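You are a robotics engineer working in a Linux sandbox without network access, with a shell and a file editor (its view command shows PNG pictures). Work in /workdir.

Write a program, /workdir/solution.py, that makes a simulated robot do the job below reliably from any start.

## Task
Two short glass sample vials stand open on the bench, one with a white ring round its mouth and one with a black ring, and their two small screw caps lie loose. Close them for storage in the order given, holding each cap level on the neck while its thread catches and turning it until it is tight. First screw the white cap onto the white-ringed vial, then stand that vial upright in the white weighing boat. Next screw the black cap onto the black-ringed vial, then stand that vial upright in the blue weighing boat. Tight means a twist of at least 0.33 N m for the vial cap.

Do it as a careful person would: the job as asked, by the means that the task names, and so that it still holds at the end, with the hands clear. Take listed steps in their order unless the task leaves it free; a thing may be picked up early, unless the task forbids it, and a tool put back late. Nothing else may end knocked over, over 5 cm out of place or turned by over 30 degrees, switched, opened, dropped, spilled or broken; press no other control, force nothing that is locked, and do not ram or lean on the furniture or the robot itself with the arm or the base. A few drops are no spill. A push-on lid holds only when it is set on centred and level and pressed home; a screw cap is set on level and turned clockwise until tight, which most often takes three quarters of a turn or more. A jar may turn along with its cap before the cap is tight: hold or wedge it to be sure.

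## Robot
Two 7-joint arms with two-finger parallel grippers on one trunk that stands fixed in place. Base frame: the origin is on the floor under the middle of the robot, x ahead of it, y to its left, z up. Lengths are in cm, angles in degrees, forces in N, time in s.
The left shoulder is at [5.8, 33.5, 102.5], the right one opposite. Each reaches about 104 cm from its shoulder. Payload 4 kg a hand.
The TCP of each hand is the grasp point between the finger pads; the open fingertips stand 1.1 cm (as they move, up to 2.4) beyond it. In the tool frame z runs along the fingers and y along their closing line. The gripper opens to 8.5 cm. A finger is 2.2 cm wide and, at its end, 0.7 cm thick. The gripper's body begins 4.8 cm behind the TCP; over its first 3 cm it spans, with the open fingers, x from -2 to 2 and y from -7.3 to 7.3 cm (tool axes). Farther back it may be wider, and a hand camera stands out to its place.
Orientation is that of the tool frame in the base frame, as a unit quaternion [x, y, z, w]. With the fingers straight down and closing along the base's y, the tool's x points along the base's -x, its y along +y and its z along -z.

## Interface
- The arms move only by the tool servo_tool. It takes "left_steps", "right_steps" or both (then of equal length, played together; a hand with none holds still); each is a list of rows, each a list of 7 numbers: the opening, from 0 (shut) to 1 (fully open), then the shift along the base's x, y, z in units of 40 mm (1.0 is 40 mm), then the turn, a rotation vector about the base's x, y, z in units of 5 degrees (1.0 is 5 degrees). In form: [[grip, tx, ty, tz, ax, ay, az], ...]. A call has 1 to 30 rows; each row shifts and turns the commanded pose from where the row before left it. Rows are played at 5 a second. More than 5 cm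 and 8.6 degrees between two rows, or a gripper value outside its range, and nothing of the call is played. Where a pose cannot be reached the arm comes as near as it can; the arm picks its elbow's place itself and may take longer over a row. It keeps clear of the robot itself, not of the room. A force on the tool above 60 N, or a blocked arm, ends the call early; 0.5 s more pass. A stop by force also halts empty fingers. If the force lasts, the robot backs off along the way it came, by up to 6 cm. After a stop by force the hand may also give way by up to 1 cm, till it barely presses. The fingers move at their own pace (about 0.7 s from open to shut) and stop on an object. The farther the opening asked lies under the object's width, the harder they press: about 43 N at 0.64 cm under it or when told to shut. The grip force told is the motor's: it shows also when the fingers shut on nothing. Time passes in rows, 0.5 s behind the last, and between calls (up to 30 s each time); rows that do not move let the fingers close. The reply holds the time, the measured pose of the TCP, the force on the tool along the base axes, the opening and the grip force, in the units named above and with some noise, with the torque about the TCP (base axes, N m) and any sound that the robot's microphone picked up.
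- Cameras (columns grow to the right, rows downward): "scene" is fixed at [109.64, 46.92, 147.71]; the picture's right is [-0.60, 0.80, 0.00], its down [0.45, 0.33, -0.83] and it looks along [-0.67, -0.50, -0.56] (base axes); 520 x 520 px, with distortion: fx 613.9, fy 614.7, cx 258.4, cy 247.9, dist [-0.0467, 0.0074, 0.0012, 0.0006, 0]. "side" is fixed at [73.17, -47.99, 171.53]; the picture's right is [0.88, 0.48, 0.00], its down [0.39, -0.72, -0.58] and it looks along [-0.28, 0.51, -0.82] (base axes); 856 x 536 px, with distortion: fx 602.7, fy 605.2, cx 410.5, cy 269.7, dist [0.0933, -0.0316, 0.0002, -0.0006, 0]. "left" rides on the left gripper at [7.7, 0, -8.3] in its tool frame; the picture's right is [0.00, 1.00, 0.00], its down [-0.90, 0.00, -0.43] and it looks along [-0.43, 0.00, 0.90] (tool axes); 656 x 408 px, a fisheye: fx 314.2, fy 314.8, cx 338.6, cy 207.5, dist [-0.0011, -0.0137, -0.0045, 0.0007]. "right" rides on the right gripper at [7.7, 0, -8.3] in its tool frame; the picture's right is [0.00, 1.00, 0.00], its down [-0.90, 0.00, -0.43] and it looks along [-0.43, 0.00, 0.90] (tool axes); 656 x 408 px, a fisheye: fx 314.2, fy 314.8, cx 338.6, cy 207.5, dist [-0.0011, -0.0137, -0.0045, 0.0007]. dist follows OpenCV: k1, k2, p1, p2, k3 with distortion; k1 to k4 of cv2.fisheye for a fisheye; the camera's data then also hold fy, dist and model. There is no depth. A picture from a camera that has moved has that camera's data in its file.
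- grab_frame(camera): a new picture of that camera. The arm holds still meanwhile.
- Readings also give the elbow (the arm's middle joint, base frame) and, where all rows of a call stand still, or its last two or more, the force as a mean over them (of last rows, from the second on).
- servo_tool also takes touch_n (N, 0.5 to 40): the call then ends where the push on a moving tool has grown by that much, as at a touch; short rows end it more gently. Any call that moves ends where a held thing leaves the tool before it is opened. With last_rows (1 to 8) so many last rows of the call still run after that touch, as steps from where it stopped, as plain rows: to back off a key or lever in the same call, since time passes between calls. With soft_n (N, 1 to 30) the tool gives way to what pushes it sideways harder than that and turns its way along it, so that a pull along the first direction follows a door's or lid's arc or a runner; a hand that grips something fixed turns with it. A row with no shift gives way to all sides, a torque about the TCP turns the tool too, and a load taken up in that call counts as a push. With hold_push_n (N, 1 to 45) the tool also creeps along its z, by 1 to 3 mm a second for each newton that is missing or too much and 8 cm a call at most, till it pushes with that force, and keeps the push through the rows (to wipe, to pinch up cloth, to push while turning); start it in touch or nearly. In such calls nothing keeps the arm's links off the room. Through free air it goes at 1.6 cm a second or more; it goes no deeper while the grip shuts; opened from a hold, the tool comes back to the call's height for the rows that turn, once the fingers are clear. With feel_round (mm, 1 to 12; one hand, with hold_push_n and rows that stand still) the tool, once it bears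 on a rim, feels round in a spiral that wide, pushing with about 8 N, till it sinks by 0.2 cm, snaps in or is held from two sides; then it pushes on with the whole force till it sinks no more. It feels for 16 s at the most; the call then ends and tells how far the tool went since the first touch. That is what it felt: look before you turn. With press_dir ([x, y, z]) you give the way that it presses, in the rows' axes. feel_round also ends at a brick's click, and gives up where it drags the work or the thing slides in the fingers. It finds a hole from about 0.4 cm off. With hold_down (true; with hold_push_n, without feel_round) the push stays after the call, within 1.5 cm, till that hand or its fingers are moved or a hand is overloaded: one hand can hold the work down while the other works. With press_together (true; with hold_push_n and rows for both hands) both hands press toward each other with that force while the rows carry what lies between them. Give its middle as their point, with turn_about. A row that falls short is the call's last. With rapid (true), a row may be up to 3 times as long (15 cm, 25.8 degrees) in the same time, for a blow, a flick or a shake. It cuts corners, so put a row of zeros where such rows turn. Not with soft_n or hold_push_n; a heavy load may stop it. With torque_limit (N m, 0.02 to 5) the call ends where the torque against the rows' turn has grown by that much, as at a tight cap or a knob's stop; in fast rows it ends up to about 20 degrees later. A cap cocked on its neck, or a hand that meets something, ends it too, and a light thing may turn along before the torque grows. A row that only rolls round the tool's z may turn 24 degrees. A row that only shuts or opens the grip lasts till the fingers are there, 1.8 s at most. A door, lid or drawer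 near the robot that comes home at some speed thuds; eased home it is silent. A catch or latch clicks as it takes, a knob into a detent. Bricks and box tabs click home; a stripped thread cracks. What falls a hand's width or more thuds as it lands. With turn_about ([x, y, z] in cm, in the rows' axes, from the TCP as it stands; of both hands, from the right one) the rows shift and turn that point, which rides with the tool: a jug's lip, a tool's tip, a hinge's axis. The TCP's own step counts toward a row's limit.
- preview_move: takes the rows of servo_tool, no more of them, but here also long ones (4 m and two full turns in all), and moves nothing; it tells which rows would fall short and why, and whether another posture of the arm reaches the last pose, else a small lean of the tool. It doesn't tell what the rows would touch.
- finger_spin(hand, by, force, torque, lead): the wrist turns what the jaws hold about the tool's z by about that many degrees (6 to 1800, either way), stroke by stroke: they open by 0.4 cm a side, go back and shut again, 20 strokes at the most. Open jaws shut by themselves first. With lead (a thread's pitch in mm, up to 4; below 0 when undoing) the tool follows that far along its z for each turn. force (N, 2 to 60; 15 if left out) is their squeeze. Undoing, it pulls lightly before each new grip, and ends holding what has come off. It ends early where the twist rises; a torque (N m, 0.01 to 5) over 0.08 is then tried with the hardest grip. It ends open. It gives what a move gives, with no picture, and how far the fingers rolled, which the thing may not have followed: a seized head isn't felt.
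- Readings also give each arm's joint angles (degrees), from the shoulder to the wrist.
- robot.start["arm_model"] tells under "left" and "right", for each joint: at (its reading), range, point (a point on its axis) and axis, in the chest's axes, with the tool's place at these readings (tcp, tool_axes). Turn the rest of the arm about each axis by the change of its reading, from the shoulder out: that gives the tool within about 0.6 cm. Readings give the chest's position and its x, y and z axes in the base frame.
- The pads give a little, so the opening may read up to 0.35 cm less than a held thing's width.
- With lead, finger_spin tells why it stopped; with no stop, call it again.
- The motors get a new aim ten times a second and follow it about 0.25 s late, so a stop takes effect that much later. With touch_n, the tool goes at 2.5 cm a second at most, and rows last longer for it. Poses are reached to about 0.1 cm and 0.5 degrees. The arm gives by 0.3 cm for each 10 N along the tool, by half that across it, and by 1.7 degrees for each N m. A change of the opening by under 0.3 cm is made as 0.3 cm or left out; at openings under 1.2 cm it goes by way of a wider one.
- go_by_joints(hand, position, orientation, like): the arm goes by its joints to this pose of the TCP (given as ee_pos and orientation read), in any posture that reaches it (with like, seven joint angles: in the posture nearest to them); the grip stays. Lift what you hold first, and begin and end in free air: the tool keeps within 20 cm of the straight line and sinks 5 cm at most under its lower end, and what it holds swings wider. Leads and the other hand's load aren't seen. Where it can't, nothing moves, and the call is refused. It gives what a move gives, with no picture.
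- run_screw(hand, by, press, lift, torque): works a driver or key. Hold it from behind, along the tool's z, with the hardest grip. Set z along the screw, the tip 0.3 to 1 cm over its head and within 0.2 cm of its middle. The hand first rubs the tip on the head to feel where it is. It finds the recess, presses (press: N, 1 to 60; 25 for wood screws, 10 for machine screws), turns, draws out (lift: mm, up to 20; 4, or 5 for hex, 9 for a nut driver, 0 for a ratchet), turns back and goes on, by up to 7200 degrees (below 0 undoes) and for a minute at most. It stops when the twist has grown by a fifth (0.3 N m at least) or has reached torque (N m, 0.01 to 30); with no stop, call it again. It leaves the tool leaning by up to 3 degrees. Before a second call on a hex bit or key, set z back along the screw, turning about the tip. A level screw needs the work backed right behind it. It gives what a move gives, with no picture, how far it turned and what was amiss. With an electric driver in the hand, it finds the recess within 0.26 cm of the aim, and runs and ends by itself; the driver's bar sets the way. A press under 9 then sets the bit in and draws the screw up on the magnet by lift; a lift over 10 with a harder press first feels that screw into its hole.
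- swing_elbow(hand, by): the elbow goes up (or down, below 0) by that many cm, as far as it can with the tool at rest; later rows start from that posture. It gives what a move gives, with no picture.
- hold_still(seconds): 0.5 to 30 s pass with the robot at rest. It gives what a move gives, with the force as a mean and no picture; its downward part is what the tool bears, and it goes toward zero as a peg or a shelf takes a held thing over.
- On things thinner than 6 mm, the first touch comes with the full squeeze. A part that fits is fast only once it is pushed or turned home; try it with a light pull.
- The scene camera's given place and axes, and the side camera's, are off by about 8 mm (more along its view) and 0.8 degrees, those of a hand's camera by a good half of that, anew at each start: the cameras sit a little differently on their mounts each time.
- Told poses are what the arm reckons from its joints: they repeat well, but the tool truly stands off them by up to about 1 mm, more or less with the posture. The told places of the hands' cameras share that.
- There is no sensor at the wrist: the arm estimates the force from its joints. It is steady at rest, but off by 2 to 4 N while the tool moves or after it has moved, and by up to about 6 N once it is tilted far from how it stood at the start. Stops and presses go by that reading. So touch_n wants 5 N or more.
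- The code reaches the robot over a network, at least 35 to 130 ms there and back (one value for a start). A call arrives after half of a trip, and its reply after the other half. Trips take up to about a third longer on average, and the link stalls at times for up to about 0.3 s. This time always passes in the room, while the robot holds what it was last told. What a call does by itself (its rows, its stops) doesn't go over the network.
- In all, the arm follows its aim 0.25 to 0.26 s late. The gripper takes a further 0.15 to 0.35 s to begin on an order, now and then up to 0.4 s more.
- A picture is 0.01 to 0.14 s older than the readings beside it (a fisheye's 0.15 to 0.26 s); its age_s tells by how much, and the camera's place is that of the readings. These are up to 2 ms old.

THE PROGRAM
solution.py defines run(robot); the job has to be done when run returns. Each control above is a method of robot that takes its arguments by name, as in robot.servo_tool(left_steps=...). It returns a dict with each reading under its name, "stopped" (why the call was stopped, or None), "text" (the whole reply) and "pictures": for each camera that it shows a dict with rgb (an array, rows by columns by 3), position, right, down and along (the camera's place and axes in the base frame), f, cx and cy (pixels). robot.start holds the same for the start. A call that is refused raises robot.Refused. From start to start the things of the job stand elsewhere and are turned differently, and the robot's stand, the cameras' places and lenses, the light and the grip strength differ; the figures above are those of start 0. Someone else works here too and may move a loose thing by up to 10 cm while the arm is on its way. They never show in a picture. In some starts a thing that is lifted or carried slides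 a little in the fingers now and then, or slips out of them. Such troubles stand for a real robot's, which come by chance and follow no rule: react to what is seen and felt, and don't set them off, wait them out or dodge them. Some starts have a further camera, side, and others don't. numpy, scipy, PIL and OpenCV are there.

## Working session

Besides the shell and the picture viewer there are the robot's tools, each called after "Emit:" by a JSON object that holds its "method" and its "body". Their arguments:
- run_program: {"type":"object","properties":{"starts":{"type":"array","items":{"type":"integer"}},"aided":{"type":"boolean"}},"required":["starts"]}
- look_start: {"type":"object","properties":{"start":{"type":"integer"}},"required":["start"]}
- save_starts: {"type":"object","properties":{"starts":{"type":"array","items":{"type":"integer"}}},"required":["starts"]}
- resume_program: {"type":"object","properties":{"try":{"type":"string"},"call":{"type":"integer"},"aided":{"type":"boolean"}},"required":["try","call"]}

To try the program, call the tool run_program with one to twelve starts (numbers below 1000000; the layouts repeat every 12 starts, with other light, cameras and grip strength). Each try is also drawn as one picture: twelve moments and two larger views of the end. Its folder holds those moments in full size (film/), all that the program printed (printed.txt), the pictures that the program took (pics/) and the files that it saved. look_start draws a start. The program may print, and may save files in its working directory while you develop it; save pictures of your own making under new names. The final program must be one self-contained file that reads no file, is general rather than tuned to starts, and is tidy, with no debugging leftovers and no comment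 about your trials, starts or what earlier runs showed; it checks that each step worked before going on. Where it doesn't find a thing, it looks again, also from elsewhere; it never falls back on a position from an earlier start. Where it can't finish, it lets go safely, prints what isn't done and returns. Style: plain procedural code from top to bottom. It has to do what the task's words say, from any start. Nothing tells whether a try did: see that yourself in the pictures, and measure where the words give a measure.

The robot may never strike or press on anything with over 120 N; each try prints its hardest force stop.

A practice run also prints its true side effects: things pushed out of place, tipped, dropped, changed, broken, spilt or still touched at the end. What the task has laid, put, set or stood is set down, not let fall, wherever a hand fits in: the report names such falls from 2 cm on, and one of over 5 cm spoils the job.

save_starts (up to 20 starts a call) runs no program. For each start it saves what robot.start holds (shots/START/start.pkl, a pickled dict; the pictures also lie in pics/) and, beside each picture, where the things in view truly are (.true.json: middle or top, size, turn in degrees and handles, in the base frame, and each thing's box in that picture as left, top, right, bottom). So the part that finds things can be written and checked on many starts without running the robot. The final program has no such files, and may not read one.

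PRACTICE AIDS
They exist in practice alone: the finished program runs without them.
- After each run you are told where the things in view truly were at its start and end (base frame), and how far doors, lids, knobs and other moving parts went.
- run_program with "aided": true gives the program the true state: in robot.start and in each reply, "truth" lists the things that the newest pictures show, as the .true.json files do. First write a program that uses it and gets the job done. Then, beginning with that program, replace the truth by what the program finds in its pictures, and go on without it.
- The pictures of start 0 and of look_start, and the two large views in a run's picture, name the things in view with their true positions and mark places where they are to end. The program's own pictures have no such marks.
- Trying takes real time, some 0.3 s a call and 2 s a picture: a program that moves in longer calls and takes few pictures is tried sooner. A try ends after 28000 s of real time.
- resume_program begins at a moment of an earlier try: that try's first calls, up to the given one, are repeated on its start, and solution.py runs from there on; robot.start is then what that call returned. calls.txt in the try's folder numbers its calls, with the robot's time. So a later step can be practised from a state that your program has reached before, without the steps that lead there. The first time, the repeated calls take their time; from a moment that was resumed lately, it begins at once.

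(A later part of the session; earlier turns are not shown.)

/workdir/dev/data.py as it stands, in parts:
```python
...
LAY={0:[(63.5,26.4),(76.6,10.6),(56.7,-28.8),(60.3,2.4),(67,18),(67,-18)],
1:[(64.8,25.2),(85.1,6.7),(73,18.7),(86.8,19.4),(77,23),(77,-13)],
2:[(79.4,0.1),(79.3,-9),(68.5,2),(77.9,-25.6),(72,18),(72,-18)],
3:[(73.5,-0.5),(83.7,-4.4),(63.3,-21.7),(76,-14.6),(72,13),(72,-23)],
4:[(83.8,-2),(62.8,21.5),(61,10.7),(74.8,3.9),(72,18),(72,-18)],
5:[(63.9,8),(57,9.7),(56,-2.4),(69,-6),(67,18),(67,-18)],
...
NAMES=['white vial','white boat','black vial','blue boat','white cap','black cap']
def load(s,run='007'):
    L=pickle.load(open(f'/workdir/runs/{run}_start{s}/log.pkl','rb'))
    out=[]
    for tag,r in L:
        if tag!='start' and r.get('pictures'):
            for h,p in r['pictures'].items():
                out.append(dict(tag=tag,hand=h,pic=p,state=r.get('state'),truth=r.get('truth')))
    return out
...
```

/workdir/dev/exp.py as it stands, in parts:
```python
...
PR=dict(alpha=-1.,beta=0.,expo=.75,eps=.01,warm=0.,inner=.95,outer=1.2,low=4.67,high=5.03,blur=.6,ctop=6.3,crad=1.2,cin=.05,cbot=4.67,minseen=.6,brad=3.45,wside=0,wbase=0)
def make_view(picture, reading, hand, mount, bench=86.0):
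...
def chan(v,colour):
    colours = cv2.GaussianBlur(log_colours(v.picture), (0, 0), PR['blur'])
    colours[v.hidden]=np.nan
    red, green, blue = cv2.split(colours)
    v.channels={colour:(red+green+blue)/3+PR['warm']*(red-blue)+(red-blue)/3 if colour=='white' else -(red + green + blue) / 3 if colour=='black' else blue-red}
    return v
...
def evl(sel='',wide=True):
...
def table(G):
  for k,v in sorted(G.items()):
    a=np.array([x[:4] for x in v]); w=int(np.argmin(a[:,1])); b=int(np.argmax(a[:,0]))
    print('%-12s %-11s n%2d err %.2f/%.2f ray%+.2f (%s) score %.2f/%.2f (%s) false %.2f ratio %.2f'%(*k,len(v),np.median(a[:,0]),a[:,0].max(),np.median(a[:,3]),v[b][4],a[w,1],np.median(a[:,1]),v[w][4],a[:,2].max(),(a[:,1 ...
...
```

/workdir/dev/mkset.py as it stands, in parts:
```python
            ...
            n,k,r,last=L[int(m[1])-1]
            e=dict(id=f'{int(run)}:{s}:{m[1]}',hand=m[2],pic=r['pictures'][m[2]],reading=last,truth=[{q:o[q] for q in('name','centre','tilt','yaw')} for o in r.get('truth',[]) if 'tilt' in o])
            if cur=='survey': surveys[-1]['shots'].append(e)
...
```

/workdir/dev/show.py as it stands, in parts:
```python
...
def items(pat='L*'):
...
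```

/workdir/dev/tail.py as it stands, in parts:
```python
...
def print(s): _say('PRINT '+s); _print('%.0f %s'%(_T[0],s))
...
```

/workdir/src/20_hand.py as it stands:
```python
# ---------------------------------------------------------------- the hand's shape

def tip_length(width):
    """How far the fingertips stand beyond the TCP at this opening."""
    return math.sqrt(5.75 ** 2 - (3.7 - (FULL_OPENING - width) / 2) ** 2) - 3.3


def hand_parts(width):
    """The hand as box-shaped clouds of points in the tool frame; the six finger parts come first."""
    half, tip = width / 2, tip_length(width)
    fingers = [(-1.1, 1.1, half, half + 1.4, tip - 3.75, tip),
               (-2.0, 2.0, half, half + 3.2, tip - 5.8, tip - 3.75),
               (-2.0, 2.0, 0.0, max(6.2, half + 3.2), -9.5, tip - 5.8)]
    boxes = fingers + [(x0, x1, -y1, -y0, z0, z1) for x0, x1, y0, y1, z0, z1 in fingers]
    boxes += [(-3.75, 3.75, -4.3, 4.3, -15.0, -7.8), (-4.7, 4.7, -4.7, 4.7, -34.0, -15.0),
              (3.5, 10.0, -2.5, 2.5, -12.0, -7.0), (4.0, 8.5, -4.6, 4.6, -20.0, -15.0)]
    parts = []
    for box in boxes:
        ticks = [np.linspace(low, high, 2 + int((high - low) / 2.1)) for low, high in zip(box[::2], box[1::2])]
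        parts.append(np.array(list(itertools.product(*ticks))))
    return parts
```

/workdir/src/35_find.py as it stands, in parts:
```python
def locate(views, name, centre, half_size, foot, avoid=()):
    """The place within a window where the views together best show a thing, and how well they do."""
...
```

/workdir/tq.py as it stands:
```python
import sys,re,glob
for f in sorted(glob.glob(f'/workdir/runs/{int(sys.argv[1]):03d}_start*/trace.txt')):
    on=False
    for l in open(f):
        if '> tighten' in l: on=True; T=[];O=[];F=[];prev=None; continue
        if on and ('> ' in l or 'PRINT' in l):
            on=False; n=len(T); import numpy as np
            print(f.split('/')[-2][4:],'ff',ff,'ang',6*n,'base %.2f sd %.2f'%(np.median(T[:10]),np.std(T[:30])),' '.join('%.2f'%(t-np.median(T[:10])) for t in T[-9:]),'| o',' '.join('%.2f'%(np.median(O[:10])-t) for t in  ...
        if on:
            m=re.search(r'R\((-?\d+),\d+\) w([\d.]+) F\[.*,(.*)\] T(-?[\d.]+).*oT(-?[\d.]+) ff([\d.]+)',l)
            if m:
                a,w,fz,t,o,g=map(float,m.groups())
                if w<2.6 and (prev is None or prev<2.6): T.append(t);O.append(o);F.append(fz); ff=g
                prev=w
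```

```bash
cd /workdir && cat > /tmp/a.py <<'E'
import sys; sys.path.insert(0,'/workdir/dev')
from exp import *
PR.update(low=4.6,high=4.75,inner=.93,outer=1.21)
for kw in [dict(alpha=-.4,beta=.6,warm=1,expo=.9),dict(alpha=-.4,beta=.6,warm=1,expo=.85,inner=.9,low=4.65,high=4.8)]:
    old=dict(PR); PR.update(kw); print(kw); table(evl('white')); PR.update(old)
E
time python3 /tmp/a.py; python3 dev/show.py 12 "white vial:held" "white vial:top far"
```

```text
{'alpha': -0.4, 'beta': 0.6, 'warm': 1, 'expo': 0.9}
white boat   held        n 9 err 0.15/0.22 ray-0.00 (9:21:196) score 0.32/0.43 (9:21:225) false 0.27 ratio 1.44
white cap    top far     n19 err 0.11/0.15 ray+0.07 (9:13:16) score 0.59/0.66 (9:15:76) false 0.50 ratio 1.34
white cap    top mid     n19 err 0.09/0.13 ray+0.07 (9:12:18) score 0.60/0.66 (9:21:72) false 0.51 ratio 1.25
white cap    top near    n16 err 0.07/0.11 ray+0.04 (9:19:83) score 0.49/0.60 (9:14:83) false 0.50 ratio 1.17
white closed top far     n10 err 0.09/1.58 ray+0.01 (9:21:218) score 0.23/0.60 (9:21:218) false 0.35 ratio 1.41
white closed top mid     n10 err 0.09/0.40 ray+0.02 (9:14:184) score 0.29/0.47 (9:12:125) false 0.24 ratio 1.53
white vial   held        n13 err 0.32/0.97 ray-0.31 (9:21:81) score 0.08/0.27 (9:21:81) false 0.20 ratio 0.42
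white vial   held+holder n12 err 0.17/1.15 ray+0.10 (9:14:96) score 0.09/0.41 (9:14:96) false 0.21 ratio 1.24
white vial   side far    n12 err 0.16/0.26 ray-0.11 (9:15:90) score 0.49/0.54 (9:12:30) false 0.21 ratio 2.46
white vial   side mid    n12 err 0.14/0.27 ray-0.09 (8:2:102) score 0.53/0.55 (9:12:32) false 0.21 ratio 2.69
white vial   top far     n 8 err 0.11/0.18 ray+0.08 (9:21:29) score 0.36/0.50 (9:19:16) false 0.26 ratio 1.52
white vial   top mid     n 8 err 0.11/0.20 ray+0.11 (9:19:18) score 0.27/0.46 (9:19:18) false 0.22 ratio 1.65
{'alpha': -0.4, 'beta': 0.6, 'warm': 1, 'expo': 0.85, 'inner': 0.9, 'low': 4.65, 'high': 4.8}
white boat   held        n 9 err 0.15/0.19 ray-0.01 (9:15:185) score 0.28/0.37 (9:21:225) false 0.26 ratio 1.23
white cap    top far     n19 err 0.11/0.15 ray+0.07 (9:13:16) score 0.47/0.55 (9:15:76) false 0.41 ratio 1.40
white cap    top mid     n19 err 0.09/0.13 ray+0.07 (9:12:18) score 0.48/0.55 (9:21:72) false 0.34 ratio 1.61
white cap    top near    n16 err 0.06/0.11 ray+0.04 (9:19:83) score 0.38/0.49 (9:14:83) false 0.40 ratio 1.32
white closed top far     n10 err 0.08/1.67 ray+0.01 (9:21:218) score 0.19/0.49 (9:21:218) false 0.29 ratio 0.83
white closed top mid     n10 err 0.08/0.40 ray+0.02 (9:14:184) score 0.21/0.36 (9:12:125) false 0.16 ratio 1.44
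white vial   held        n13 err 0.25/1.00 ray+0.12 (9:21:81) score 0.06/0.23 (9:21:81) false 0.17 ratio 0.38
white vial   held+holder n12 err 0.17/1.19 ray+0.07 (9:14:96) score 0.06/0.34 (9:21:90) false 0.17 ratio 0.40
white vial   side far    n12 err 0.20/0.36 ray-0.15 (9:15:90) score 0.40/0.43 (9:12:30) false 0.17 ratio 2.44
white vial   side mid    n12 err 0.17/0.30 ray-0.15 (8:2:102) score 0.43/0.45 (9:16:92) false 0.16 ratio 2.99
white vial   top far     n 8 err 0.12/0.16 ray+0.09 (9:21:29) score 0.29/0.40 (9:19:16) false 0.20 ratio 1.70
white vial   top mid     n 8 err 0.11/0.17 ray+0.11 (9:19:18) score 0.23/0.38 (9:19:18) false 0.18 ratio 1.62
real	0m11.866s
user	0m11.745s
sys	0m0.172s
```

View /workdir/m.png

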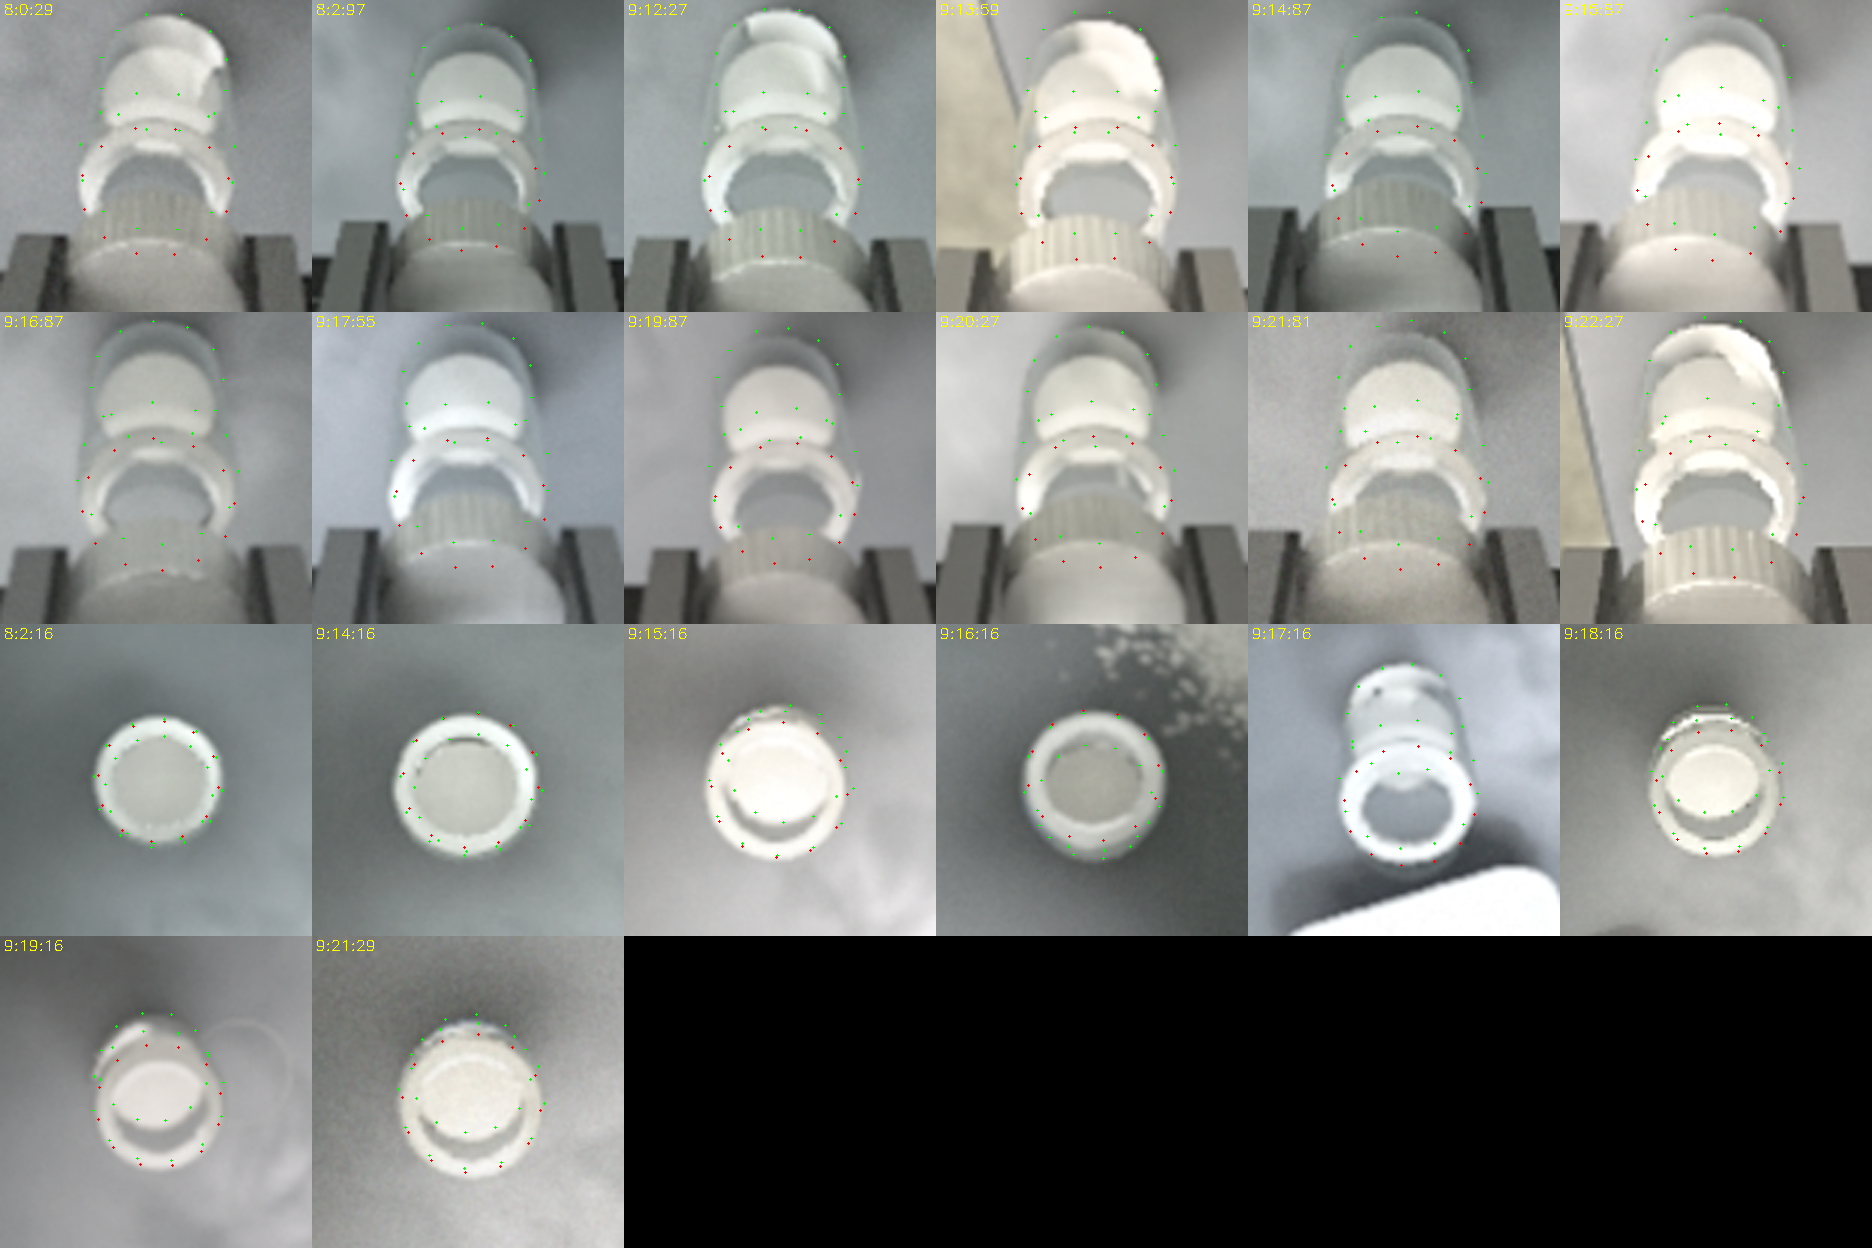

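```bash
cd /workdir && cat >> dev/exp.py <<'E'
def label(D,s):
    known=dict(zip(NAMES,map(np.array,LAY[s%12]))); out=[]
    for sv in D['surveys']:
        T={}
        for e in sv['shots']:
            for o in e['truth']:
                if o['name'] in('vial','vial cap','weighing boat') and abs(o['centre'][1])<55 and o['centre'][0]<95: T[o['name'],round(o['centre'][0]),round(o['centre'][1])]=o
        lab={}; ok=True
        for kind,names in(('vial',['white vial','black vial']),('vial cap',['white cap','black cap']),('weighing boat',['white boat','blue boat'])):
            c=[o for k,o in T.items() if k[0]==kind]
            if len(c)!=2: ok=False; break
            cost=lambda c:min(np.linalg.norm(o['centre'][:2]-known[n]) for o,n in zip(c,names))
            if cost(c[::-1])<cost(c): c=c[::-1]
            for o,n in zip(c,names): known[n]=np.array(o['centre'][:2]); lab[n]=o
        if not ok or any(o['tilt']>8 for o in lab.values()): continue
        res={}
        for n in('white boat','blue boat'): res[n]=(known[n],86.)
        for col in('white','black'):
            if lab[col+' cap']['centre'][2]>90: res[col+' closed']=(known[col+' vial'],lab[col+' vial']['centre'][2]-3)
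            else: res[col+' vial']=(known[col+' vial'],lab[col+' vial']['centre'][2]-3)
        for col in('white','black'):
            if lab[col+' cap']['centre'][2]<90: res[col+' cap']=(known[col+' cap'],86.)
        out.append((sv,res))
    return out
def evs(sel='',pick=lambda i,n:True,pat='S*'):
    G={}
    for f in sorted(glob.glob(f'/workdir/set/{pat}.pkl')):
        D=pickle.load(open(f,'rb')); s=int(f.split('_')[1][:-4]); lab=label(D,s); edge=LAY[s%12][4][0]-13.7; done=set()
        for i,(sv,res) in enumerate(lab):
            todo=[n for n in res if sel in n and (n,*np.round(res[n][0])) not in done]
            if not todo: continue
            V=[make_view(e['pic'],e['reading'],e['hand'],D['mount'][e['hand']]) for e in sv['shots'][:6]]
            for n in todo:
                c,foot=res[n]; done.add((n,*np.round(c)))
                for v in V: chan(v,n.split()[0])
                p,sc=locate(V,n,c+[.2,-.1],1.5,86.)
                before=[res[q][0] for q in list(res)[:list(res).index(n)] if 'boat' not in q]
                p2,s2=locate(V,n,(edge+17,0),(17,46),86.,before+[c])
                near=min(res,key=lambda q:np.linalg.norm(res[q][0]-p2)); 
                G.setdefault((n,'boat' if foot>86.2 else ''),[]).append((np.linalg.norm(p-c),sc,s2,0,sv['shots'][0]['id'],near if np.linalg.norm(res[near][0]-p2)<5 else str(np.round(p2))))
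    return G
def stable(G):
    for k,v in sorted(G.items()):
        a=np.array([x[:4] for x in v]); w=int(np.argmin(a[:,1])); b=int(np.argmax(a[:,0])); f=np.argsort(-a[:,2])[:2]
        print('%-12s %-4s n%2d err %.2f/%.2f (%s) score %.2f/%.2f (%s) ratio %.2f false'%(*k,len(v),np.median(a[:,0]),a[:,0].max(),v[b][4],a[w,1],np.median(a[:,1]),v[w][4],(a[:,1]/(a[:,2]+1e-6)).min()),' '.join('%.2f %s %s'%(v[i][2],v[i][4],v[i][5]) for i in f))
E
cat > /tmp/a.py <<'E'
import sys; sys.path.insert(0,'/workdir/dev')
from exp import *
PR.update(low=4.6,high=4.75,inner=.93,outer=1.21)
kw=eval(sys.argv[1]); PR.update(kw); print(kw); stable(evs(*sys.argv[2:]))
E
(python3 /tmp/a.py "{}" > /tmp/o1 & python3 /tmp/a.py "dict(alpha=-.4,beta=.6,warm=1,expo=.9)" > /tmp/o2; wait); cat /tmp/o1 /tmp/o2
```

```text
{}
black cap         n 5 err 0.07/0.20 (9:13:4) score 0.24/0.29 (9:21:4) ratio 2.48 false 0.12 9:13:232 blue boat 0.11 9:13:4 blue boat
black closed      n 2 err 0.18/0.23 (9:13:344) score 0.23/0.26 (9:13:344) ratio 3.32 false 0.08 9:23:283 black closed 0.07 9:13:344 [81. 14.]
black closed boat n 2 err 0.11/0.17 (9:23:313) score 0.15/0.17 (9:13:373) ratio 2.13 false 0.09 9:23:313 [ 86. -46.] 0.07 9:13:373 [81. 14.]
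black vial        n 4 err 0.12/0.25 (9:13:200) score 0.24/0.25 (9:21:4) ratio 2.18 false 0.11 9:23:4 [ 88. -45.] 0.10 9:21:4 [ 88. -45.]
blue boat         n 3 err 0.15/0.22 (9:13:4) score 0.25/0.29 (9:13:4) ratio 2.41 false 0.12 9:23:4 blue boat 0.11 9:21:4 blue boat
white boat        n 3 err 0.40/0.67 (9:21:4) score 0.19/0.29 (9:21:4) ratio 1.87 false 0.16 9:23:4 white boat 0.11 9:13:4 white boat
white cap         n 4 err 0.25/0.37 (9:21:4) score 0.31/0.34 (9:13:4) ratio 2.10 false 0.15 9:13:4 white boat 0.14 9:13:36 white boat
white closed      n 3 err 0.11/0.20 (9:21:164) score 0.28/0.31 (9:21:164) ratio 2.16 false 0.13 9:21:164 [ 87. -45.] 0.11 9:23:109 [ 87. -45.]
white closed boat n 3 err 0.23/0.57 (9:21:206) score 0.12/0.13 (9:21:206) ratio 0.99 false 0.13 9:21:206 [ 87. -45.] 0.11 9:23:138 [ 87. -45.]
white vial        n 4 err 0.14/0.19 (9:21:45) score 0.13/0.23 (9:21:4) ratio 2.13 false 0.09 9:23:4 white vial 0.07 9:21:45 white vial
{'alpha': -0.4, 'beta': 0.6, 'warm': 1, 'expo': 0.9}
black cap         n 5 err 0.07/0.20 (9:13:4) score 0.42/0.50 (9:21:4) ratio 2.81 false 0.17 9:13:232 blue boat 0.17 9:13:4 white boat
black closed      n 2 err 0.17/0.21 (9:13:344) score 0.45/0.47 (9:13:344) ratio 3.32 false 0.15 9:23:283 black closed 0.13 9:13:344 black closed
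black closed boat n 2 err 0.11/0.17 (9:23:313) score 0.28/0.31 (9:13:373) ratio 2.94 false 0.11 9:23:313 [58. 30.] 0.08 9:13:373 black closed
black vial        n 4 err 0.15/0.25 (9:13:4) score 0.41/0.43 (9:23:4) ratio 3.32 false 0.14 9:13:4 black vial 0.13 9:13:200 black vial
blue boat         n 3 err 0.15/0.23 (9:13:4) score 0.50/0.56 (9:13:4) ratio 2.44 false 0.23 9:23:4 blue boat 0.20 9:21:4 blue boat
white boat        n 3 err 0.40/0.67 (9:21:4) score 0.33/0.54 (9:21:4) ratio 2.00 false 0.21 9:23:4 [89.  0.] 0.17 9:13:4 [94. -0.]
white cap         n 4 err 0.25/0.36 (9:21:4) score 0.52/0.58 (9:21:4) ratio 2.40 false 0.22 9:13:4 white boat 0.21 9:13:36 white boat
white closed      n 3 err 0.11/0.17 (9:21:164) score 0.48/0.51 (9:21:164) ratio 2.79 false 0.19 9:23:109 white closed 0.17 9:21:164 [ 58. -26.]
white closed boat n 3 err 0.15/0.57 (9:21:206) score 0.22/0.23 (9:21:206) ratio 1.19 false 0.18 9:21:206 [ 58. -39.] 0.15 9:23:138 [ 58. -13.]
white vial        n 4 err 0.13/0.19 (9:21:45) score 0.28/0.42 (9:21:4) ratio 2.29 false 0.15 9:23:4 white vial 0.13 9:13:4 black vial
```

```bash
cd /workdir && sed -i "s/for q in('name','centre','tilt','yaw')/for q in('name','centre','tilt','yaw','size')/" dev/mkset.py && python3 dev/mkset.py 8 9 >/dev/null; cat > /tmp/b.py <<'E'
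import sys; sys.path.insert(0,'/workdir/dev')
from exp import *
for s in (12,14,15,16,17,22):
    D=pickle.load(open(f'/workdir/set/S9_{s}.pkl','rb'))
    print(s,{(o['name'],tuple(o['centre']),tuple(o['size'])) for e in D['surveys'][0]['shots'] for o in e['truth'] if 'vial' in o['name'] or 'boat' in o['name']})
E
python3 /tmp/b.py | cut -c1-700
```

```text
12 {('weighing boat', (60.3, 2.4, 87.0), (7.0, 7.0, 2.0)), ('vial cap', (85.0, 50.0, 95.3), (2.4, 2.4, 1.2)), ('vial cap', (85.0, 70.8, 92.0), (2.4, 2.4, 1.2)), ('tall vial', (85.0, 50.0, 90.8), (2.7, 2.7, 9.6)), ('vial', (56.7, -28.8, 89.0), (2.7, 2.7, 6.0)), ('tall vial', (85.0, 67.7, 91.1), (2.7, 2.7, 9.6)), ('vial cap', (67.0, -18.0, 86.6), (2.4, 2.4, 1.2)), ('vial cap', (85.0, 67.7, 95.6), (2.4, 2.4, 1.2)), ('weighing boat', (76.6, 10.6, 87.0), (7.0, 7.0, 2.0)), ('vial cap', (67.0, 18.0, 86.6), (2.4, 2.4, 1.2)), ('vial', (85.0, 70.8, 89.3), (2.7, 2.7, 6.0)), ('vial', (63.5, 26.4, 89.0), (2.7, 2.7, 6.0))}
14 {('weighing boat', (79.3, -9.0, 87.0), (7.0, 7.0, 2.0)), ('vial', (79.4, 0.1, 89.0), (2.7, 2.7, 6.0)), ('tall vial', (90.0, 67.7, 91.1), (2.7, 2.7, 9.6)), ('vial', (68.5, 2.0, 89.0), (2.7, 2.7, 6.0)), ('weighing boat', (77.9, -25.6, 87.0), (7.0, 7.0, 2.0)), ('vial cap', (90.0, 70.8, 92.0), (2.4, 2.4, 1.2)), ('vial cap', (90.0, 50.0, 95.3), (2.4, 2.4, 1.2)), ('vial cap', (72.0, -18.0, 86.6), (2.4, 2.4, 1.2)), ('vial cap', (72.0, 18.0, 86.6), (2.4, 2.4, 1.2)), ('vial cap', (90.0, 67.7, 95.6), (2.4, 2.4, 1.2)), ('tall vial', (90.0, 50.0, 90.8), (2.7, 2.7, 9.6))}
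15 {('vial', (73.5, -0.5, 89.0), (2.7, 2.7, 6.0)), ('tall vial', (90.0, 45.0, 90.8), (2.7, 2.7, 9.6)), ('vial cap', (90.0, 65.8, 92.0), (2.4, 2.4, 1.2)), ('vial cap', (90.0, 62.7, 95.6), (2.4, 2.4, 1.2)), ('vial cap', (90.0, 68.9, 92.0), (2.4, 2.4, 1.2)), ('vial cap', (72.0, 13.0, 86.6), (2.4, 2.4, 1.2)), ('weighing boat', (83.7, -4.4, 87.0), (7.0, 7.0, 2.0)), ('vial', (63.3, -21.7, 89.0), (2.7, 2.7, 6.0)), ('vial', (90.0, 65.8, 89.3), (2.7, 2.7, 6.0)), ('vial cap', (90.0, 45.0, 95.3), (2.4, 2.4, 1.2)), ('vial cap', (72.0, -23.0, 86.6), (2.4, 2.4, 1.2)), ('vial', (90.0, 68.9, 89.3), (2.7, 2.7, 6.0)), ('tall vial', (90.0, 62.7, 91.1), (2.7, 2.7, 9.6)), ('weighing boat', (76.0, -14.6, 87.0), (
16 {('weighing boat', (74.8, 3.9, 87.0), (7.0, 7.0, 2.0)), ('tall vial', (90.0, 67.7, 91.1), (2.7, 2.7, 9.6)), ('vial', (61.0, 10.7, 89.0), (2.7, 2.7, 6.0)), ('weighing boat', (62.8, 21.5, 87.0), (7.0, 7.0, 2.0)), ('vial cap', (90.0, 70.8, 92.0), (2.4, 2.4, 1.2)), ('vial cap', (90.0, 50.0, 95.3), (2.4, 2.4, 1.2)), ('vial', (83.8, -2.0, 89.0), (2.7, 2.7, 6.0)), ('vial cap', (72.0, -18.0, 86.6), (2.4, 2.4, 1.2)), ('vial cap', (72.0, 18.0, 86.6), (2.4, 2.4, 1.2)), ('vial cap', (90.0, 67.7, 95.6), (2.4, 2.4, 1.2)), ('tall vial', (90.0, 50.0, 90.8), (2.7, 2.7, 9.6))}
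17 {('vial cap', (85.0, 50.0, 95.3), (2.4, 2.4, 1.2)), ('vial cap', (85.0, 70.8, 92.0), (2.4, 2.4, 1.2)), ('vial', (56.0, -2.4, 89.0), (2.7, 2.7, 6.0)), ('tall vial', (85.0, 50.0, 90.8), (2.7, 2.7, 9.6)), ('tall vial', (85.0, 67.7, 91.1), (2.7, 2.7, 9.6)), ('vial cap', (67.0, -18.0, 86.6), (2.4, 2.4, 1.2)), ('vial cap', (85.0, 67.7, 95.6), (2.4, 2.4, 1.2)), ('vial', (63.9, 8.0, 89.0), (2.7, 2.7, 6.0)), ('vial cap', (67.0, 18.0, 86.6), (2.4, 2.4, 1.2)), ('weighing boat', (57.0, 9.7, 87.0), (7.0, 7.0, 2.0)), ('weighing boat', (69.0, -6.0, 87.0), (7.0, 7.0, 2.0)), ('vial', (85.0, 70.8, 89.3), (2.7, 2.7, 6.0))}
22 {('vial', (65.9, -23.8, 89.0), (2.7, 2.7, 6.0)), ('vial', (55.7, 28.0, 89.0), (2.7, 2.7, 6.0)), ('weighing boat', (73.5, -1.8, 87.0), (7.0, 7.0, 2.0)), ('vial cap', (85.0, 50.0, 95.3), (2.4, 2.4, 1.2)), ('vial cap', (85.0, 70.8, 92.0), (2.4, 2.4, 1.2)), ('tall vial', (85.0, 50.0, 90.8), (2.7, 2.7, 9.6)), ('tall vial', (85.0, 67.7, 91.1), (2.7, 2.7, 9.6)), ('vial cap', (67.0, -18.0, 86.6), (2.4, 2.4, 1.2)), ('vial cap', (85.0, 67.7, 95.6), (2.4, 2.4, 1.2)), ('vial cap', (67.0, 18.0, 86.6), (2.4, 2.4, 1.2)), ('weighing boat', (70.6, 7.6, 87.0), (7.0, 7.0, 2.0)), ('vial', (85.0, 70.8, 89.3), (2.7, 2.7, 6.0))}
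```

```bash
cd /workdir && sed -i "s/and abs(o\['centre'\]\[1\])<55 and o\['centre'\]\[0\]<95/and abs(o['centre'][1])<55 and o['centre'][2]<94/" dev/exp.py; (python3 /tmp/a.py "dict(alpha=-1,beta=0,warm=1,expo=.9)" > /tmp/o1 & python3 /tmp/a.py "dict(alpha=-.4,beta=.6,warm=1,expo=.9)" > /tmp/o2; wait); cat /tmp/o1 /tmp/o2
```

```text
{'alpha': -1, 'beta': 0, 'warm': 1, 'expo': 0.9}
black cap         n21 err 0.16/0.45 (9:15:4) score 0.36/0.46 (9:19:4) ratio 1.87 false 0.24 9:13:232 blue boat 0.23 9:13:4 blue boat
black closed      n 5 err 0.28/0.38 (9:15:265) score 0.21/0.39 (9:19:331) ratio 1.55 false 0.15 9:14:372 [85. 27.] 0.14 9:15:265 [58. 28.]
black closed boat n 4 err 0.15/0.33 (9:19:360) score 0.28/0.30 (9:13:373) ratio 1.85 false 0.18 9:23:313 [ 86. -46.] 0.14 9:19:360 [58. 29.]
black vial        n16 err 0.16/0.38 (9:17:4) score 0.25/0.40 (9:14:4) ratio 1.63 false 0.22 9:20:4 [ 53. -20.] 0.19 9:23:4 [ 88. -45.]
blue boat         n14 err 0.16/0.44 (9:15:4) score 0.51/0.56 (9:13:4) ratio 2.14 false 0.26 9:20:4 blue boat 0.26 9:23:4 blue boat
white boat        n15 err 0.21/0.69 (9:21:4) score 0.34/0.54 (9:21:4) ratio 1.66 false 0.28 8:0:4 [84. -6.] 0.26 9:20:4 [83. -5.]
white cap         n20 err 0.16/0.46 (9:15:64) score 0.52/0.61 (9:19:64) ratio 1.72 false 0.33 9:12:4 blue boat 0.33 8:0:4 blue boat
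white closed      n14 err 0.10/0.36 (9:15:166) score 0.48/0.54 (9:15:166) ratio 2.02 false 0.24 8:0:328 blue boat 0.24 9:15:166 [86. 42.]
white closed boat n 8 err 0.14/0.50 (9:21:206) score 0.24/0.31 (9:15:195) ratio 1.01 false 0.24 9:12:140 blue boat 0.23 9:15:195 [86. 42.]
white vial        n21 err 0.17/0.37 (9:15:32) score 0.26/0.42 (9:21:4) ratio 1.85 false 0.22 9:20:4 black vial 0.19 9:17:32 white boat
{'alpha': -0.4, 'beta': 0.6, 'warm': 1, 'expo': 0.9}
black cap         n21 err 0.16/0.45 (9:15:4) score 0.38/0.48 (9:19:4) ratio 2.73 false 0.18 9:18:4 [90. 45.] 0.17 9:13:232 blue boat
black closed      n 5 err 0.21/0.40 (9:15:265) score 0.24/0.41 (9:19:331) ratio 2.01 false 0.15 9:23:283 black closed 0.13 9:13:344 black closed
black closed boat n 4 err 0.14/0.33 (9:19:360) score 0.28/0.31 (9:13:373) ratio 2.52 false 0.12 9:14:401 black closed 0.11 9:23:313 [58. 30.]
black vial        n16 err 0.15/0.42 (9:17:4) score 0.26/0.40 (9:19:4) ratio 2.11 false 0.19 9:20:4 [ 53. -20.] 0.15 9:22:4 [ 54. -20.]
blue boat         n14 err 0.15/0.44 (9:15:4) score 0.50/0.56 (9:13:4) ratio 2.40 false 0.23 9:20:4 blue boat 0.23 9:23:4 blue boat
white boat        n15 err 0.21/0.67 (9:21:4) score 0.33/0.54 (9:21:4) ratio 2.00 false 0.23 8:0:4 [84. -6.] 0.21 9:23:4 [89.  0.]
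white cap         n20 err 0.17/0.46 (9:15:64) score 0.51/0.61 (9:19:64) ratio 2.05 false 0.26 9:20:4 [ 55. -21.] 0.26 9:22:4 [ 55. -21.]
white closed      n14 err 0.10/0.36 (9:15:166) score 0.47/0.54 (9:15:166) ratio 2.15 false 0.22 9:15:166 [86. 42.] 0.20 9:14:170 [ 88. -44.]
white closed boat n 8 err 0.14/0.57 (9:21:206) score 0.22/0.29 (9:15:195) ratio 0.98 false 0.22 9:15:195 [86. 42.] 0.18 9:21:206 [ 58. -39.]
white vial        n21 err 0.15/0.37 (9:15:32) score 0.28/0.42 (9:21:4) ratio 1.70 false 0.21 9:20:4 black vial 0.18 9:22:4 black vial
```

```bash
cd /workdir && cat runs/00[89]_start*/trace.txt | grep '!!' | sed 's/.*!! //' | sed -E 's/-?[0-9]+(\.[0-9]+)?/N/g; s/(left|right)/H/g' | sort | uniq -c | sort -rn | cut -c1-330; grep -h REFUSED runs/00[89]_start*/trace.txt | cut -c1-250 | head; python3 tq.py 9 | cut -c1-260 | head -20; python3 tr.py 9 20 55 80 | cut -c1-250 | tail -22
```

```text
     88 stopped in row N (H hand): the force on the tool changed by as much as was asked; the commanded pose now lies on the row's line, as far along as the tool got
     68 stopped in row N (H hand): the torque grew by the amount asked; the commanded pose is now the measured one
      8 the H tool went since the first touch: [N, N, N] / stopped in row N (H hand): it sank and bears again, or is held from two sides; the commanded pose is now the measured one
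      7 stopped in row N (H hand): the held thing H the tool; the commanded pose is now the measured one
      2 the H tool went since the first touch: [N, N, N]
 439.6    REFUSED go_by_joints it found no way there; nothing moved
start12 ff 32.9 ang 300 base 0.08 sd 0.05 0.15 0.26 0.38 0.51 0.49 0.62 0.54 0.56 0.47 | o 0.45 0.52 0.54 0.56 0.51 0.34 | Fz -2 4
start13 ff 31.8 ang 300 base 0.00 sd 0.05 0.27 0.46 0.33 0.49 0.35 0.52 0.53 0.46 0.58 | o 0.48 0.38 0.56 0.59 0.53 0.70 | Fz -2 4
start13 ff 31.9 ang 318 base -0.03 sd 0.05 0.25 0.41 0.34 0.40 0.55 0.63 0.52 0.44 0.50 | o 0.54 0.64 0.67 0.71 0.64 0.53 | Fz -2 4
start14 ff 40.1 ang 294 base -0.08 sd 0.10 0.04 0.21 0.34 0.46 0.59 0.65 0.67 0.49 0.61 | o 0.36 0.42 0.46 0.52 0.52 0.52 | Fz -1 4
start14 ff 40.0 ang 324 base 0.03 sd 0.07 0.42 0.46 0.57 0.33 0.38 0.38 0.45 0.68 0.44 | o 0.40 0.46 0.23 0.33 0.33 0.23 | Fz -3 2
start15 ff 41.7 ang 276 base -0.08 sd 0.07 -0.06 0.04 0.04 0.02 0.28 0.35 0.45 0.60 0.70 | o 0.07 0.24 0.36 0.49 0.58 0.64 | Fz -1 3
start15 ff 42.2 ang 60 base 0.04 sd 0.05 -0.01 0.02 0.14 0.00 -0.03 -0.07 -0.02 0.01 0.04 | o 0.01 0.01 -0.01 0.01 -0.02 -0.02 | Fz 6 9
start16 ff 38.4 ang 288 base 0.04 sd 0.06 0.10 0.06 0.35 0.52 0.51 0.61 0.55 0.70 0.91 | o 0.53 0.64 0.73 0.82 0.88 0.95 | Fz -2 2
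start19 ff 41.3 ang 282 base 0.06 sd 0.08 0.05 0.12 0.10 0.11 0.26 0.49 0.51 0.41 0.73 | o 0.14 0.24 0.32 0.42 0.55 0.77 | Fz -1 5
start19 ff 41.5 ang 276 base 0.12 sd 0.09 -0.10 -0.10 0.04 0.14 0.18 0.26 0.30 0.22 0.73 | o -0.17 -0.10 -0.04 0.03 0.04 0.67 | Fz -0 5
start20 ff 32.7 ang 60 base 0.13 sd 0.05 -0.07 0.01 -0.01 0.02 0.11 -0.02 -0.01 -0.07 0.08 | o 0.04 -0.04 0.02 0.04 0.07 -0.15 | Fz 7 9
start21 ff 37.9 ang 294 base -0.06 sd 0.05 0.12 0.30 0.41 0.46 0.45 0.41 0.36 0.47 0.56 | o 0.61 0.53 0.51 0.62 0.69 0.72 | Fz -1 5
start22 ff 38.7 ang 306 base 0.03 sd 0.04 0.30 0.30 0.34 0.42 0.44 0.50 0.60 0.52 0.56 | o 0.57 0.64 0.66 0.69 0.73 0.72 | Fz -2 3
start23 ff 33.2 ang 288 base 0.18 sd 0.06 0.01 0.12 0.23 0.50 0.61 0.56 0.56 0.53 0.56 | o -0.02 0.11 -0.04 -0.01 0.03 0.08 | Fz -1 4
start23 ff 33.3 ang 324 base 0.02 sd 0.06 0.26 0.36 0.34 0.58 0.53 0.57 0.62 0.53 0.41 | o 0.51 0.52 0.57 0.54 0.42 0.34 | Fz -1 4
 56.5 #25 servo l [66.94,17.95,88.5] R(46,0) w2.45 F[-1.7,-1.1,-0.3] T0.16 oT-0.21
 58.9 #26 servo l [69.54,22.47,95.93] R(56,0) w2.45 F[-0.4,-1.5,-0.2] T0.18 oT-0.2
 58.9 #27 pic left boat[63.7,6.8,87.0] boat[67.9,-8.2,87.0] cap[67.0,-18.0,86.6] cap[69.6,22.5,94.0] vial[67.9,-28.4,89.0] vial[69.5,22.2,89.0]
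 58.9 locate(white vial,[69.52, 22.41],1.500) = ([69.34, 22.02],0.144)
 58.9 > grasp(right,white vial,26.099,70)
 64.7 #28 go_by r [61.64,18.22,102.91] R(26,70) w8.52 F[-1.7,0.1,0.5] T-0.29 oT0.08
 66.5 #29 servo r [61.66,18.25,91.29] R(26,70) w4.85 F[-3.3,-0.1,2.3] T-0.14 oT0.18
 66.5 locate(white vial,[69.34, 22.02],1.500) = ([69.43, 21.96],0.234)
 67.9 #31 servo r [65.13,19.85,89.91] R(26,70) w4.85 F[-3.3,1.1,2.0] T-0.46 oT0.06
 67.9 locate(white vial,[69.43, 21.96],1.500) = ([69.4, 21.96],0.224)
 68.8 #33 servo r [65.92,20.31,89.69] R(26,70) w4.85 F[-3.7,1.0,2.4] T-0.38 oT0.06
 71.0 #34 servo{'touch_n': 6} r [68.45,21.5,88.52] R(26,70) w4.85 F[-4.3,-1.0,0.6] T-0.32 oT0.07
 72.8 #35 servo r [68.43,21.51,88.55] R(26,70) w2.71 F[-4.3,-1.0,0.6] T-0.33 oT0.06
 72.8 > seat_cap(left,white,R(56,0))
 72.8 locate(white vial,[69.4, 21.96],1.500) = ([69.4, 22.05],0.165)
 74.0 #37 servo l [69.39,22.09,95.04] R(56,0) w2.45 F[0.7,-0.4,-0.2] T0.09 oT-0.33
 76.2 #38 servo{'touch_n': 6} l [69.38,22.09,94.47] R(56,0) w2.45 F[-0.4,-0.3,0.4] T0.1 oT-0.09 !! stopped in row 8 (left hand): touch
```

```bash
cd /workdir && grep -n -B3 -A3 "held thing" runs/00[89]_start*/trace.txt | sed -E 's/ J\[[^]]*\]//; s/runs\///; s/\/trace.txt//' | cut -c1-230
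```

```text
008_start0-318- 384.4    #269 servo l [63.16,26.31,93.61] R(73,0) w3.36 F[-0.4,-0.3,1.1] T0.07
008_start0-319- 385.4    #270 servo l [63.19,26.31,93.48] R(76,0) w3.36 F[0.0,-0.7,1.3] T0.03
008_start0-320- 387.2    #271 servo l [63.17,26.31,93.49] R(76,0) w2.37 F[-0.6,-0.6,1.5] T-0.02
008_start0:321: 389.8    #272 servo{'torque_limit': 0.45} l [63.69,26.79,93.61] R(44,1) w0.0 F[0.3,0.8,1.4] T0.09 !! stopped in row 6 (left hand): the held thing left the tool; the commanded pose is now the measured one
008_start0-322- 391.0    #273 servo l [63.67,26.82,93.61] R(44,1) w0.0 F[0.4,0.1,1.8] T0.09
008_start0-323- 392.6    #274 servo l [63.67,26.82,93.61] R(44,1) w3.4 F[-0.5,0.1,1.6] T0.07
008_start0-324- 394.4    #275 servo l [63.22,26.44,93.51] R(76,0) w3.4 F[1.6,2.4,1.5] T0.01
--
008_start0-326- 396.4    #277 servo l [63.14,26.2,93.5] R(76,0) w3.4 F[0.4,3.1,1.2] T0.02
008_start0-327- 397.4    #278 servo l [63.19,26.2,93.49] R(76,0) w3.44 F[-0.8,2.1,1.3] T-0.04
008_start0-328- 399.2    #279 servo l [63.02,26.21,93.55] R(76,1) w2.28 F[-5.6,0.0,2.7] T-0.02
008_start0:329: 401.9    #280 servo{'torque_limit': 0.45} l [63.47,26.62,93.52] R(43,0) w0.0 F[1.1,0.4,2.0] T-0.07 !! stopped in row 6 (left hand): the held thing left the tool; the commanded pose is now the measured one
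008_start0-330- 403.1    #281 servo l [63.47,26.63,93.52] R(43,0) w0.0 F[1.7,-0.2,1.9] T-0.08
008_start0-331- 404.9    #282 servo l [63.47,26.63,93.52] R(43,0) w3.4 F[1.2,-0.8,1.7] T0.03
008_start0-332- 406.7    #283 servo l [63.21,26.37,93.49] R(76,0) w3.4 F[1.4,0.1,0.9] T0.06
--
008_start0-351- 444.7    #302 servo l [63.17,26.33,93.28] R(76,0) w3.4 F[0.3,0.8,2.0] T0.04
008_start0-352- 445.7    #303 servo l [63.2,26.28,93.28] R(76,0) w3.4 F[-0.2,1.8,1.8] T0.06
008_start0-353- 447.5    #304 servo l [63.21,26.63,93.29] R(76,0) w0.0 F[-0.7,4.8,0.6] T0.05
008_start0:354: 449.9    #305 servo{'torque_limit': 0.45} l [63.56,26.4,93.26] R(34,0) w0.0 F[0.0,-0.5,1.7] T0.06 !! stopped in row 8 (left hand): the held thing left the tool; the commanded pose is now the measured one
008_start0-355- 451.0    #306 servo l [63.52,26.48,93.25] R(34,0) w0.0 F[0.2,-0.7,1.9] T0.06
008_start0-356- 452.9    #307 servo l [63.52,26.48,93.25] R(34,0) w3.4 F[-0.4,-0.9,2.0] T0.16
008_start0-357- 454.9    #308 servo l [63.17,26.34,93.18] R(76,0) w3.4 F[-0.4,1.7,1.3] T0.07
--
008_start2-435- 513.9    #351 servo l [66.85,13.7,93.26] R(67,1) w3.4 F[-0.4,-0.1,0.1] T0.03
008_start2-436- 514.9    #352 servo l [67.28,14.18,93.41] R(67,1) w3.4 F[-0.7,-0.2,0.6] T0.07
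008_start2-437- 516.6    #353 servo l [67.16,14.19,93.45] R(67,1) w2.32 F[-3.2,0.0,1.4] T-0.04
008_start2:438: 519.1    #354 servo{'torque_limit': 0.45} l [67.65,14.52,93.52] R(35,0) w0.0 F[0.5,0.2,-0.6] T0.0 !! stopped in row 6 (left hand): the held thing left the tool; the commanded pose is now the measured one
008_start2-439- 520.3    #355 servo l [67.66,14.54,93.53] R(35,0) w0.0 F[0.8,-0.5,-0.8] T0.01
008_start2-440- 522.0    #356 servo l [67.66,14.55,93.53] R(35,0) w3.4 F[-0.4,-0.2,-0.7] T-0.1
008_start2-441- 523.8    #357 servo l [67.24,14.16,93.38] R(67,1) w3.4 F[0.5,-1.0,-0.5] T0.11
008_start2-442- 525.6    #358 servo l [67.11,14.18,93.42] R(67,1) w2.03 F[-5.1,0.7,1.7] T-0.21
008_start2:443: 528.0    #359 servo{'torque_limit': 0.45} l [67.46,14.54,93.27] R(36,0) w0.0 F[1.1,-0.4,-1.1] T0.02 !! stopped in row 6 (left hand): the held thing left the tool; the commanded pose is now the measured one
008_start2-444- 529.2    #360 servo l [67.46,14.55,93.27] R(36,0) w0.0 F[1.2,-0.6,-0.9] T0.03
008_start2-445- 530.8    #361 servo l [67.46,14.56,93.26] R(36,0) w3.4 F[1.5,-0.4,-2.0] T-0.01
008_start2-446- 532.8    #362 servo l [67.3,14.08,93.33] R(67,0) w3.4 F[1.1,-0.7,0.9] T-0.05
008_start2-447- 533.7    #363 servo l [67.22,14.2,93.44] R(67,1) w3.4 F[1.1,-1.0,1.3] T0.09
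008_start2-448- 534.7    #364 servo l [67.29,14.14,93.33] R(67,1) w3.4 F[-0.1,-0.2,1.3] T0.02
008_start2:449: 536.5    #365 servo l [67.31,14.42,93.33] R(67,0) w0.0 F[0.8,-1.2,-2.2] T0.15 !! stopped in row 2 (left hand): the held thing left the tool; the commanded pose is now the measured one
008_start2-450- 539.3    #366 servo{'torque_limit': 0.45} l [67.44,14.43,93.18] R(7,0) w0.0 F[5.4,0.9,-0.6] T-0.01
008_start2-451- 540.5    #367 servo l [67.44,14.43,93.17] R(7,0) w0.0 F[5.3,0.9,-0.4] T-0.01
008_start2-452- 542.2    #368 servo l [67.54,15.13,93.16] R(7,1) w3.37 F[5.5,7.1,-1.3] T0.08
--
008_start2-455- 546.8    #371 servo l [67.29,14.15,93.38] R(68,0) w3.4 F[-0.3,-2.8,-1.0] T-0.06
008_start2-456- 547.8    #372 servo l [67.17,14.12,93.26] R(67,0) w3.4 F[-0.5,-2.8,0.3] T0.04
008_start2-457- 549.7    #373 servo l [67.24,14.33,93.27] R(67,1) w0.0 F[-1.3,1.8,-1.5] T0.17
008_start2:458: 551.8    #374 servo{'torque_limit': 0.45} l [67.45,14.31,93.17] R(33,0) w0.0 F[-0.7,-0.8,-1.4] T0.07 !! stopped in row 6 (left hand): the held thing left the tool; the commanded pose is now the measured one
008_start2-459- 553.0    #375 servo l [67.45,14.3,93.18] R(33,0) w0.0 F[-0.5,-0.8,-1.3] T0.07
008_start2-460- 554.8    #376 servo l [67.45,14.3,93.18] R(33,0) w3.4 F[-0.3,-1.3,-1.2] T0.07
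008_start2-461- 556.8    #377 servo l [67.19,14.13,93.22] R(67,0) w3.4 F[0.5,-0.4,0.2] T0.07
```

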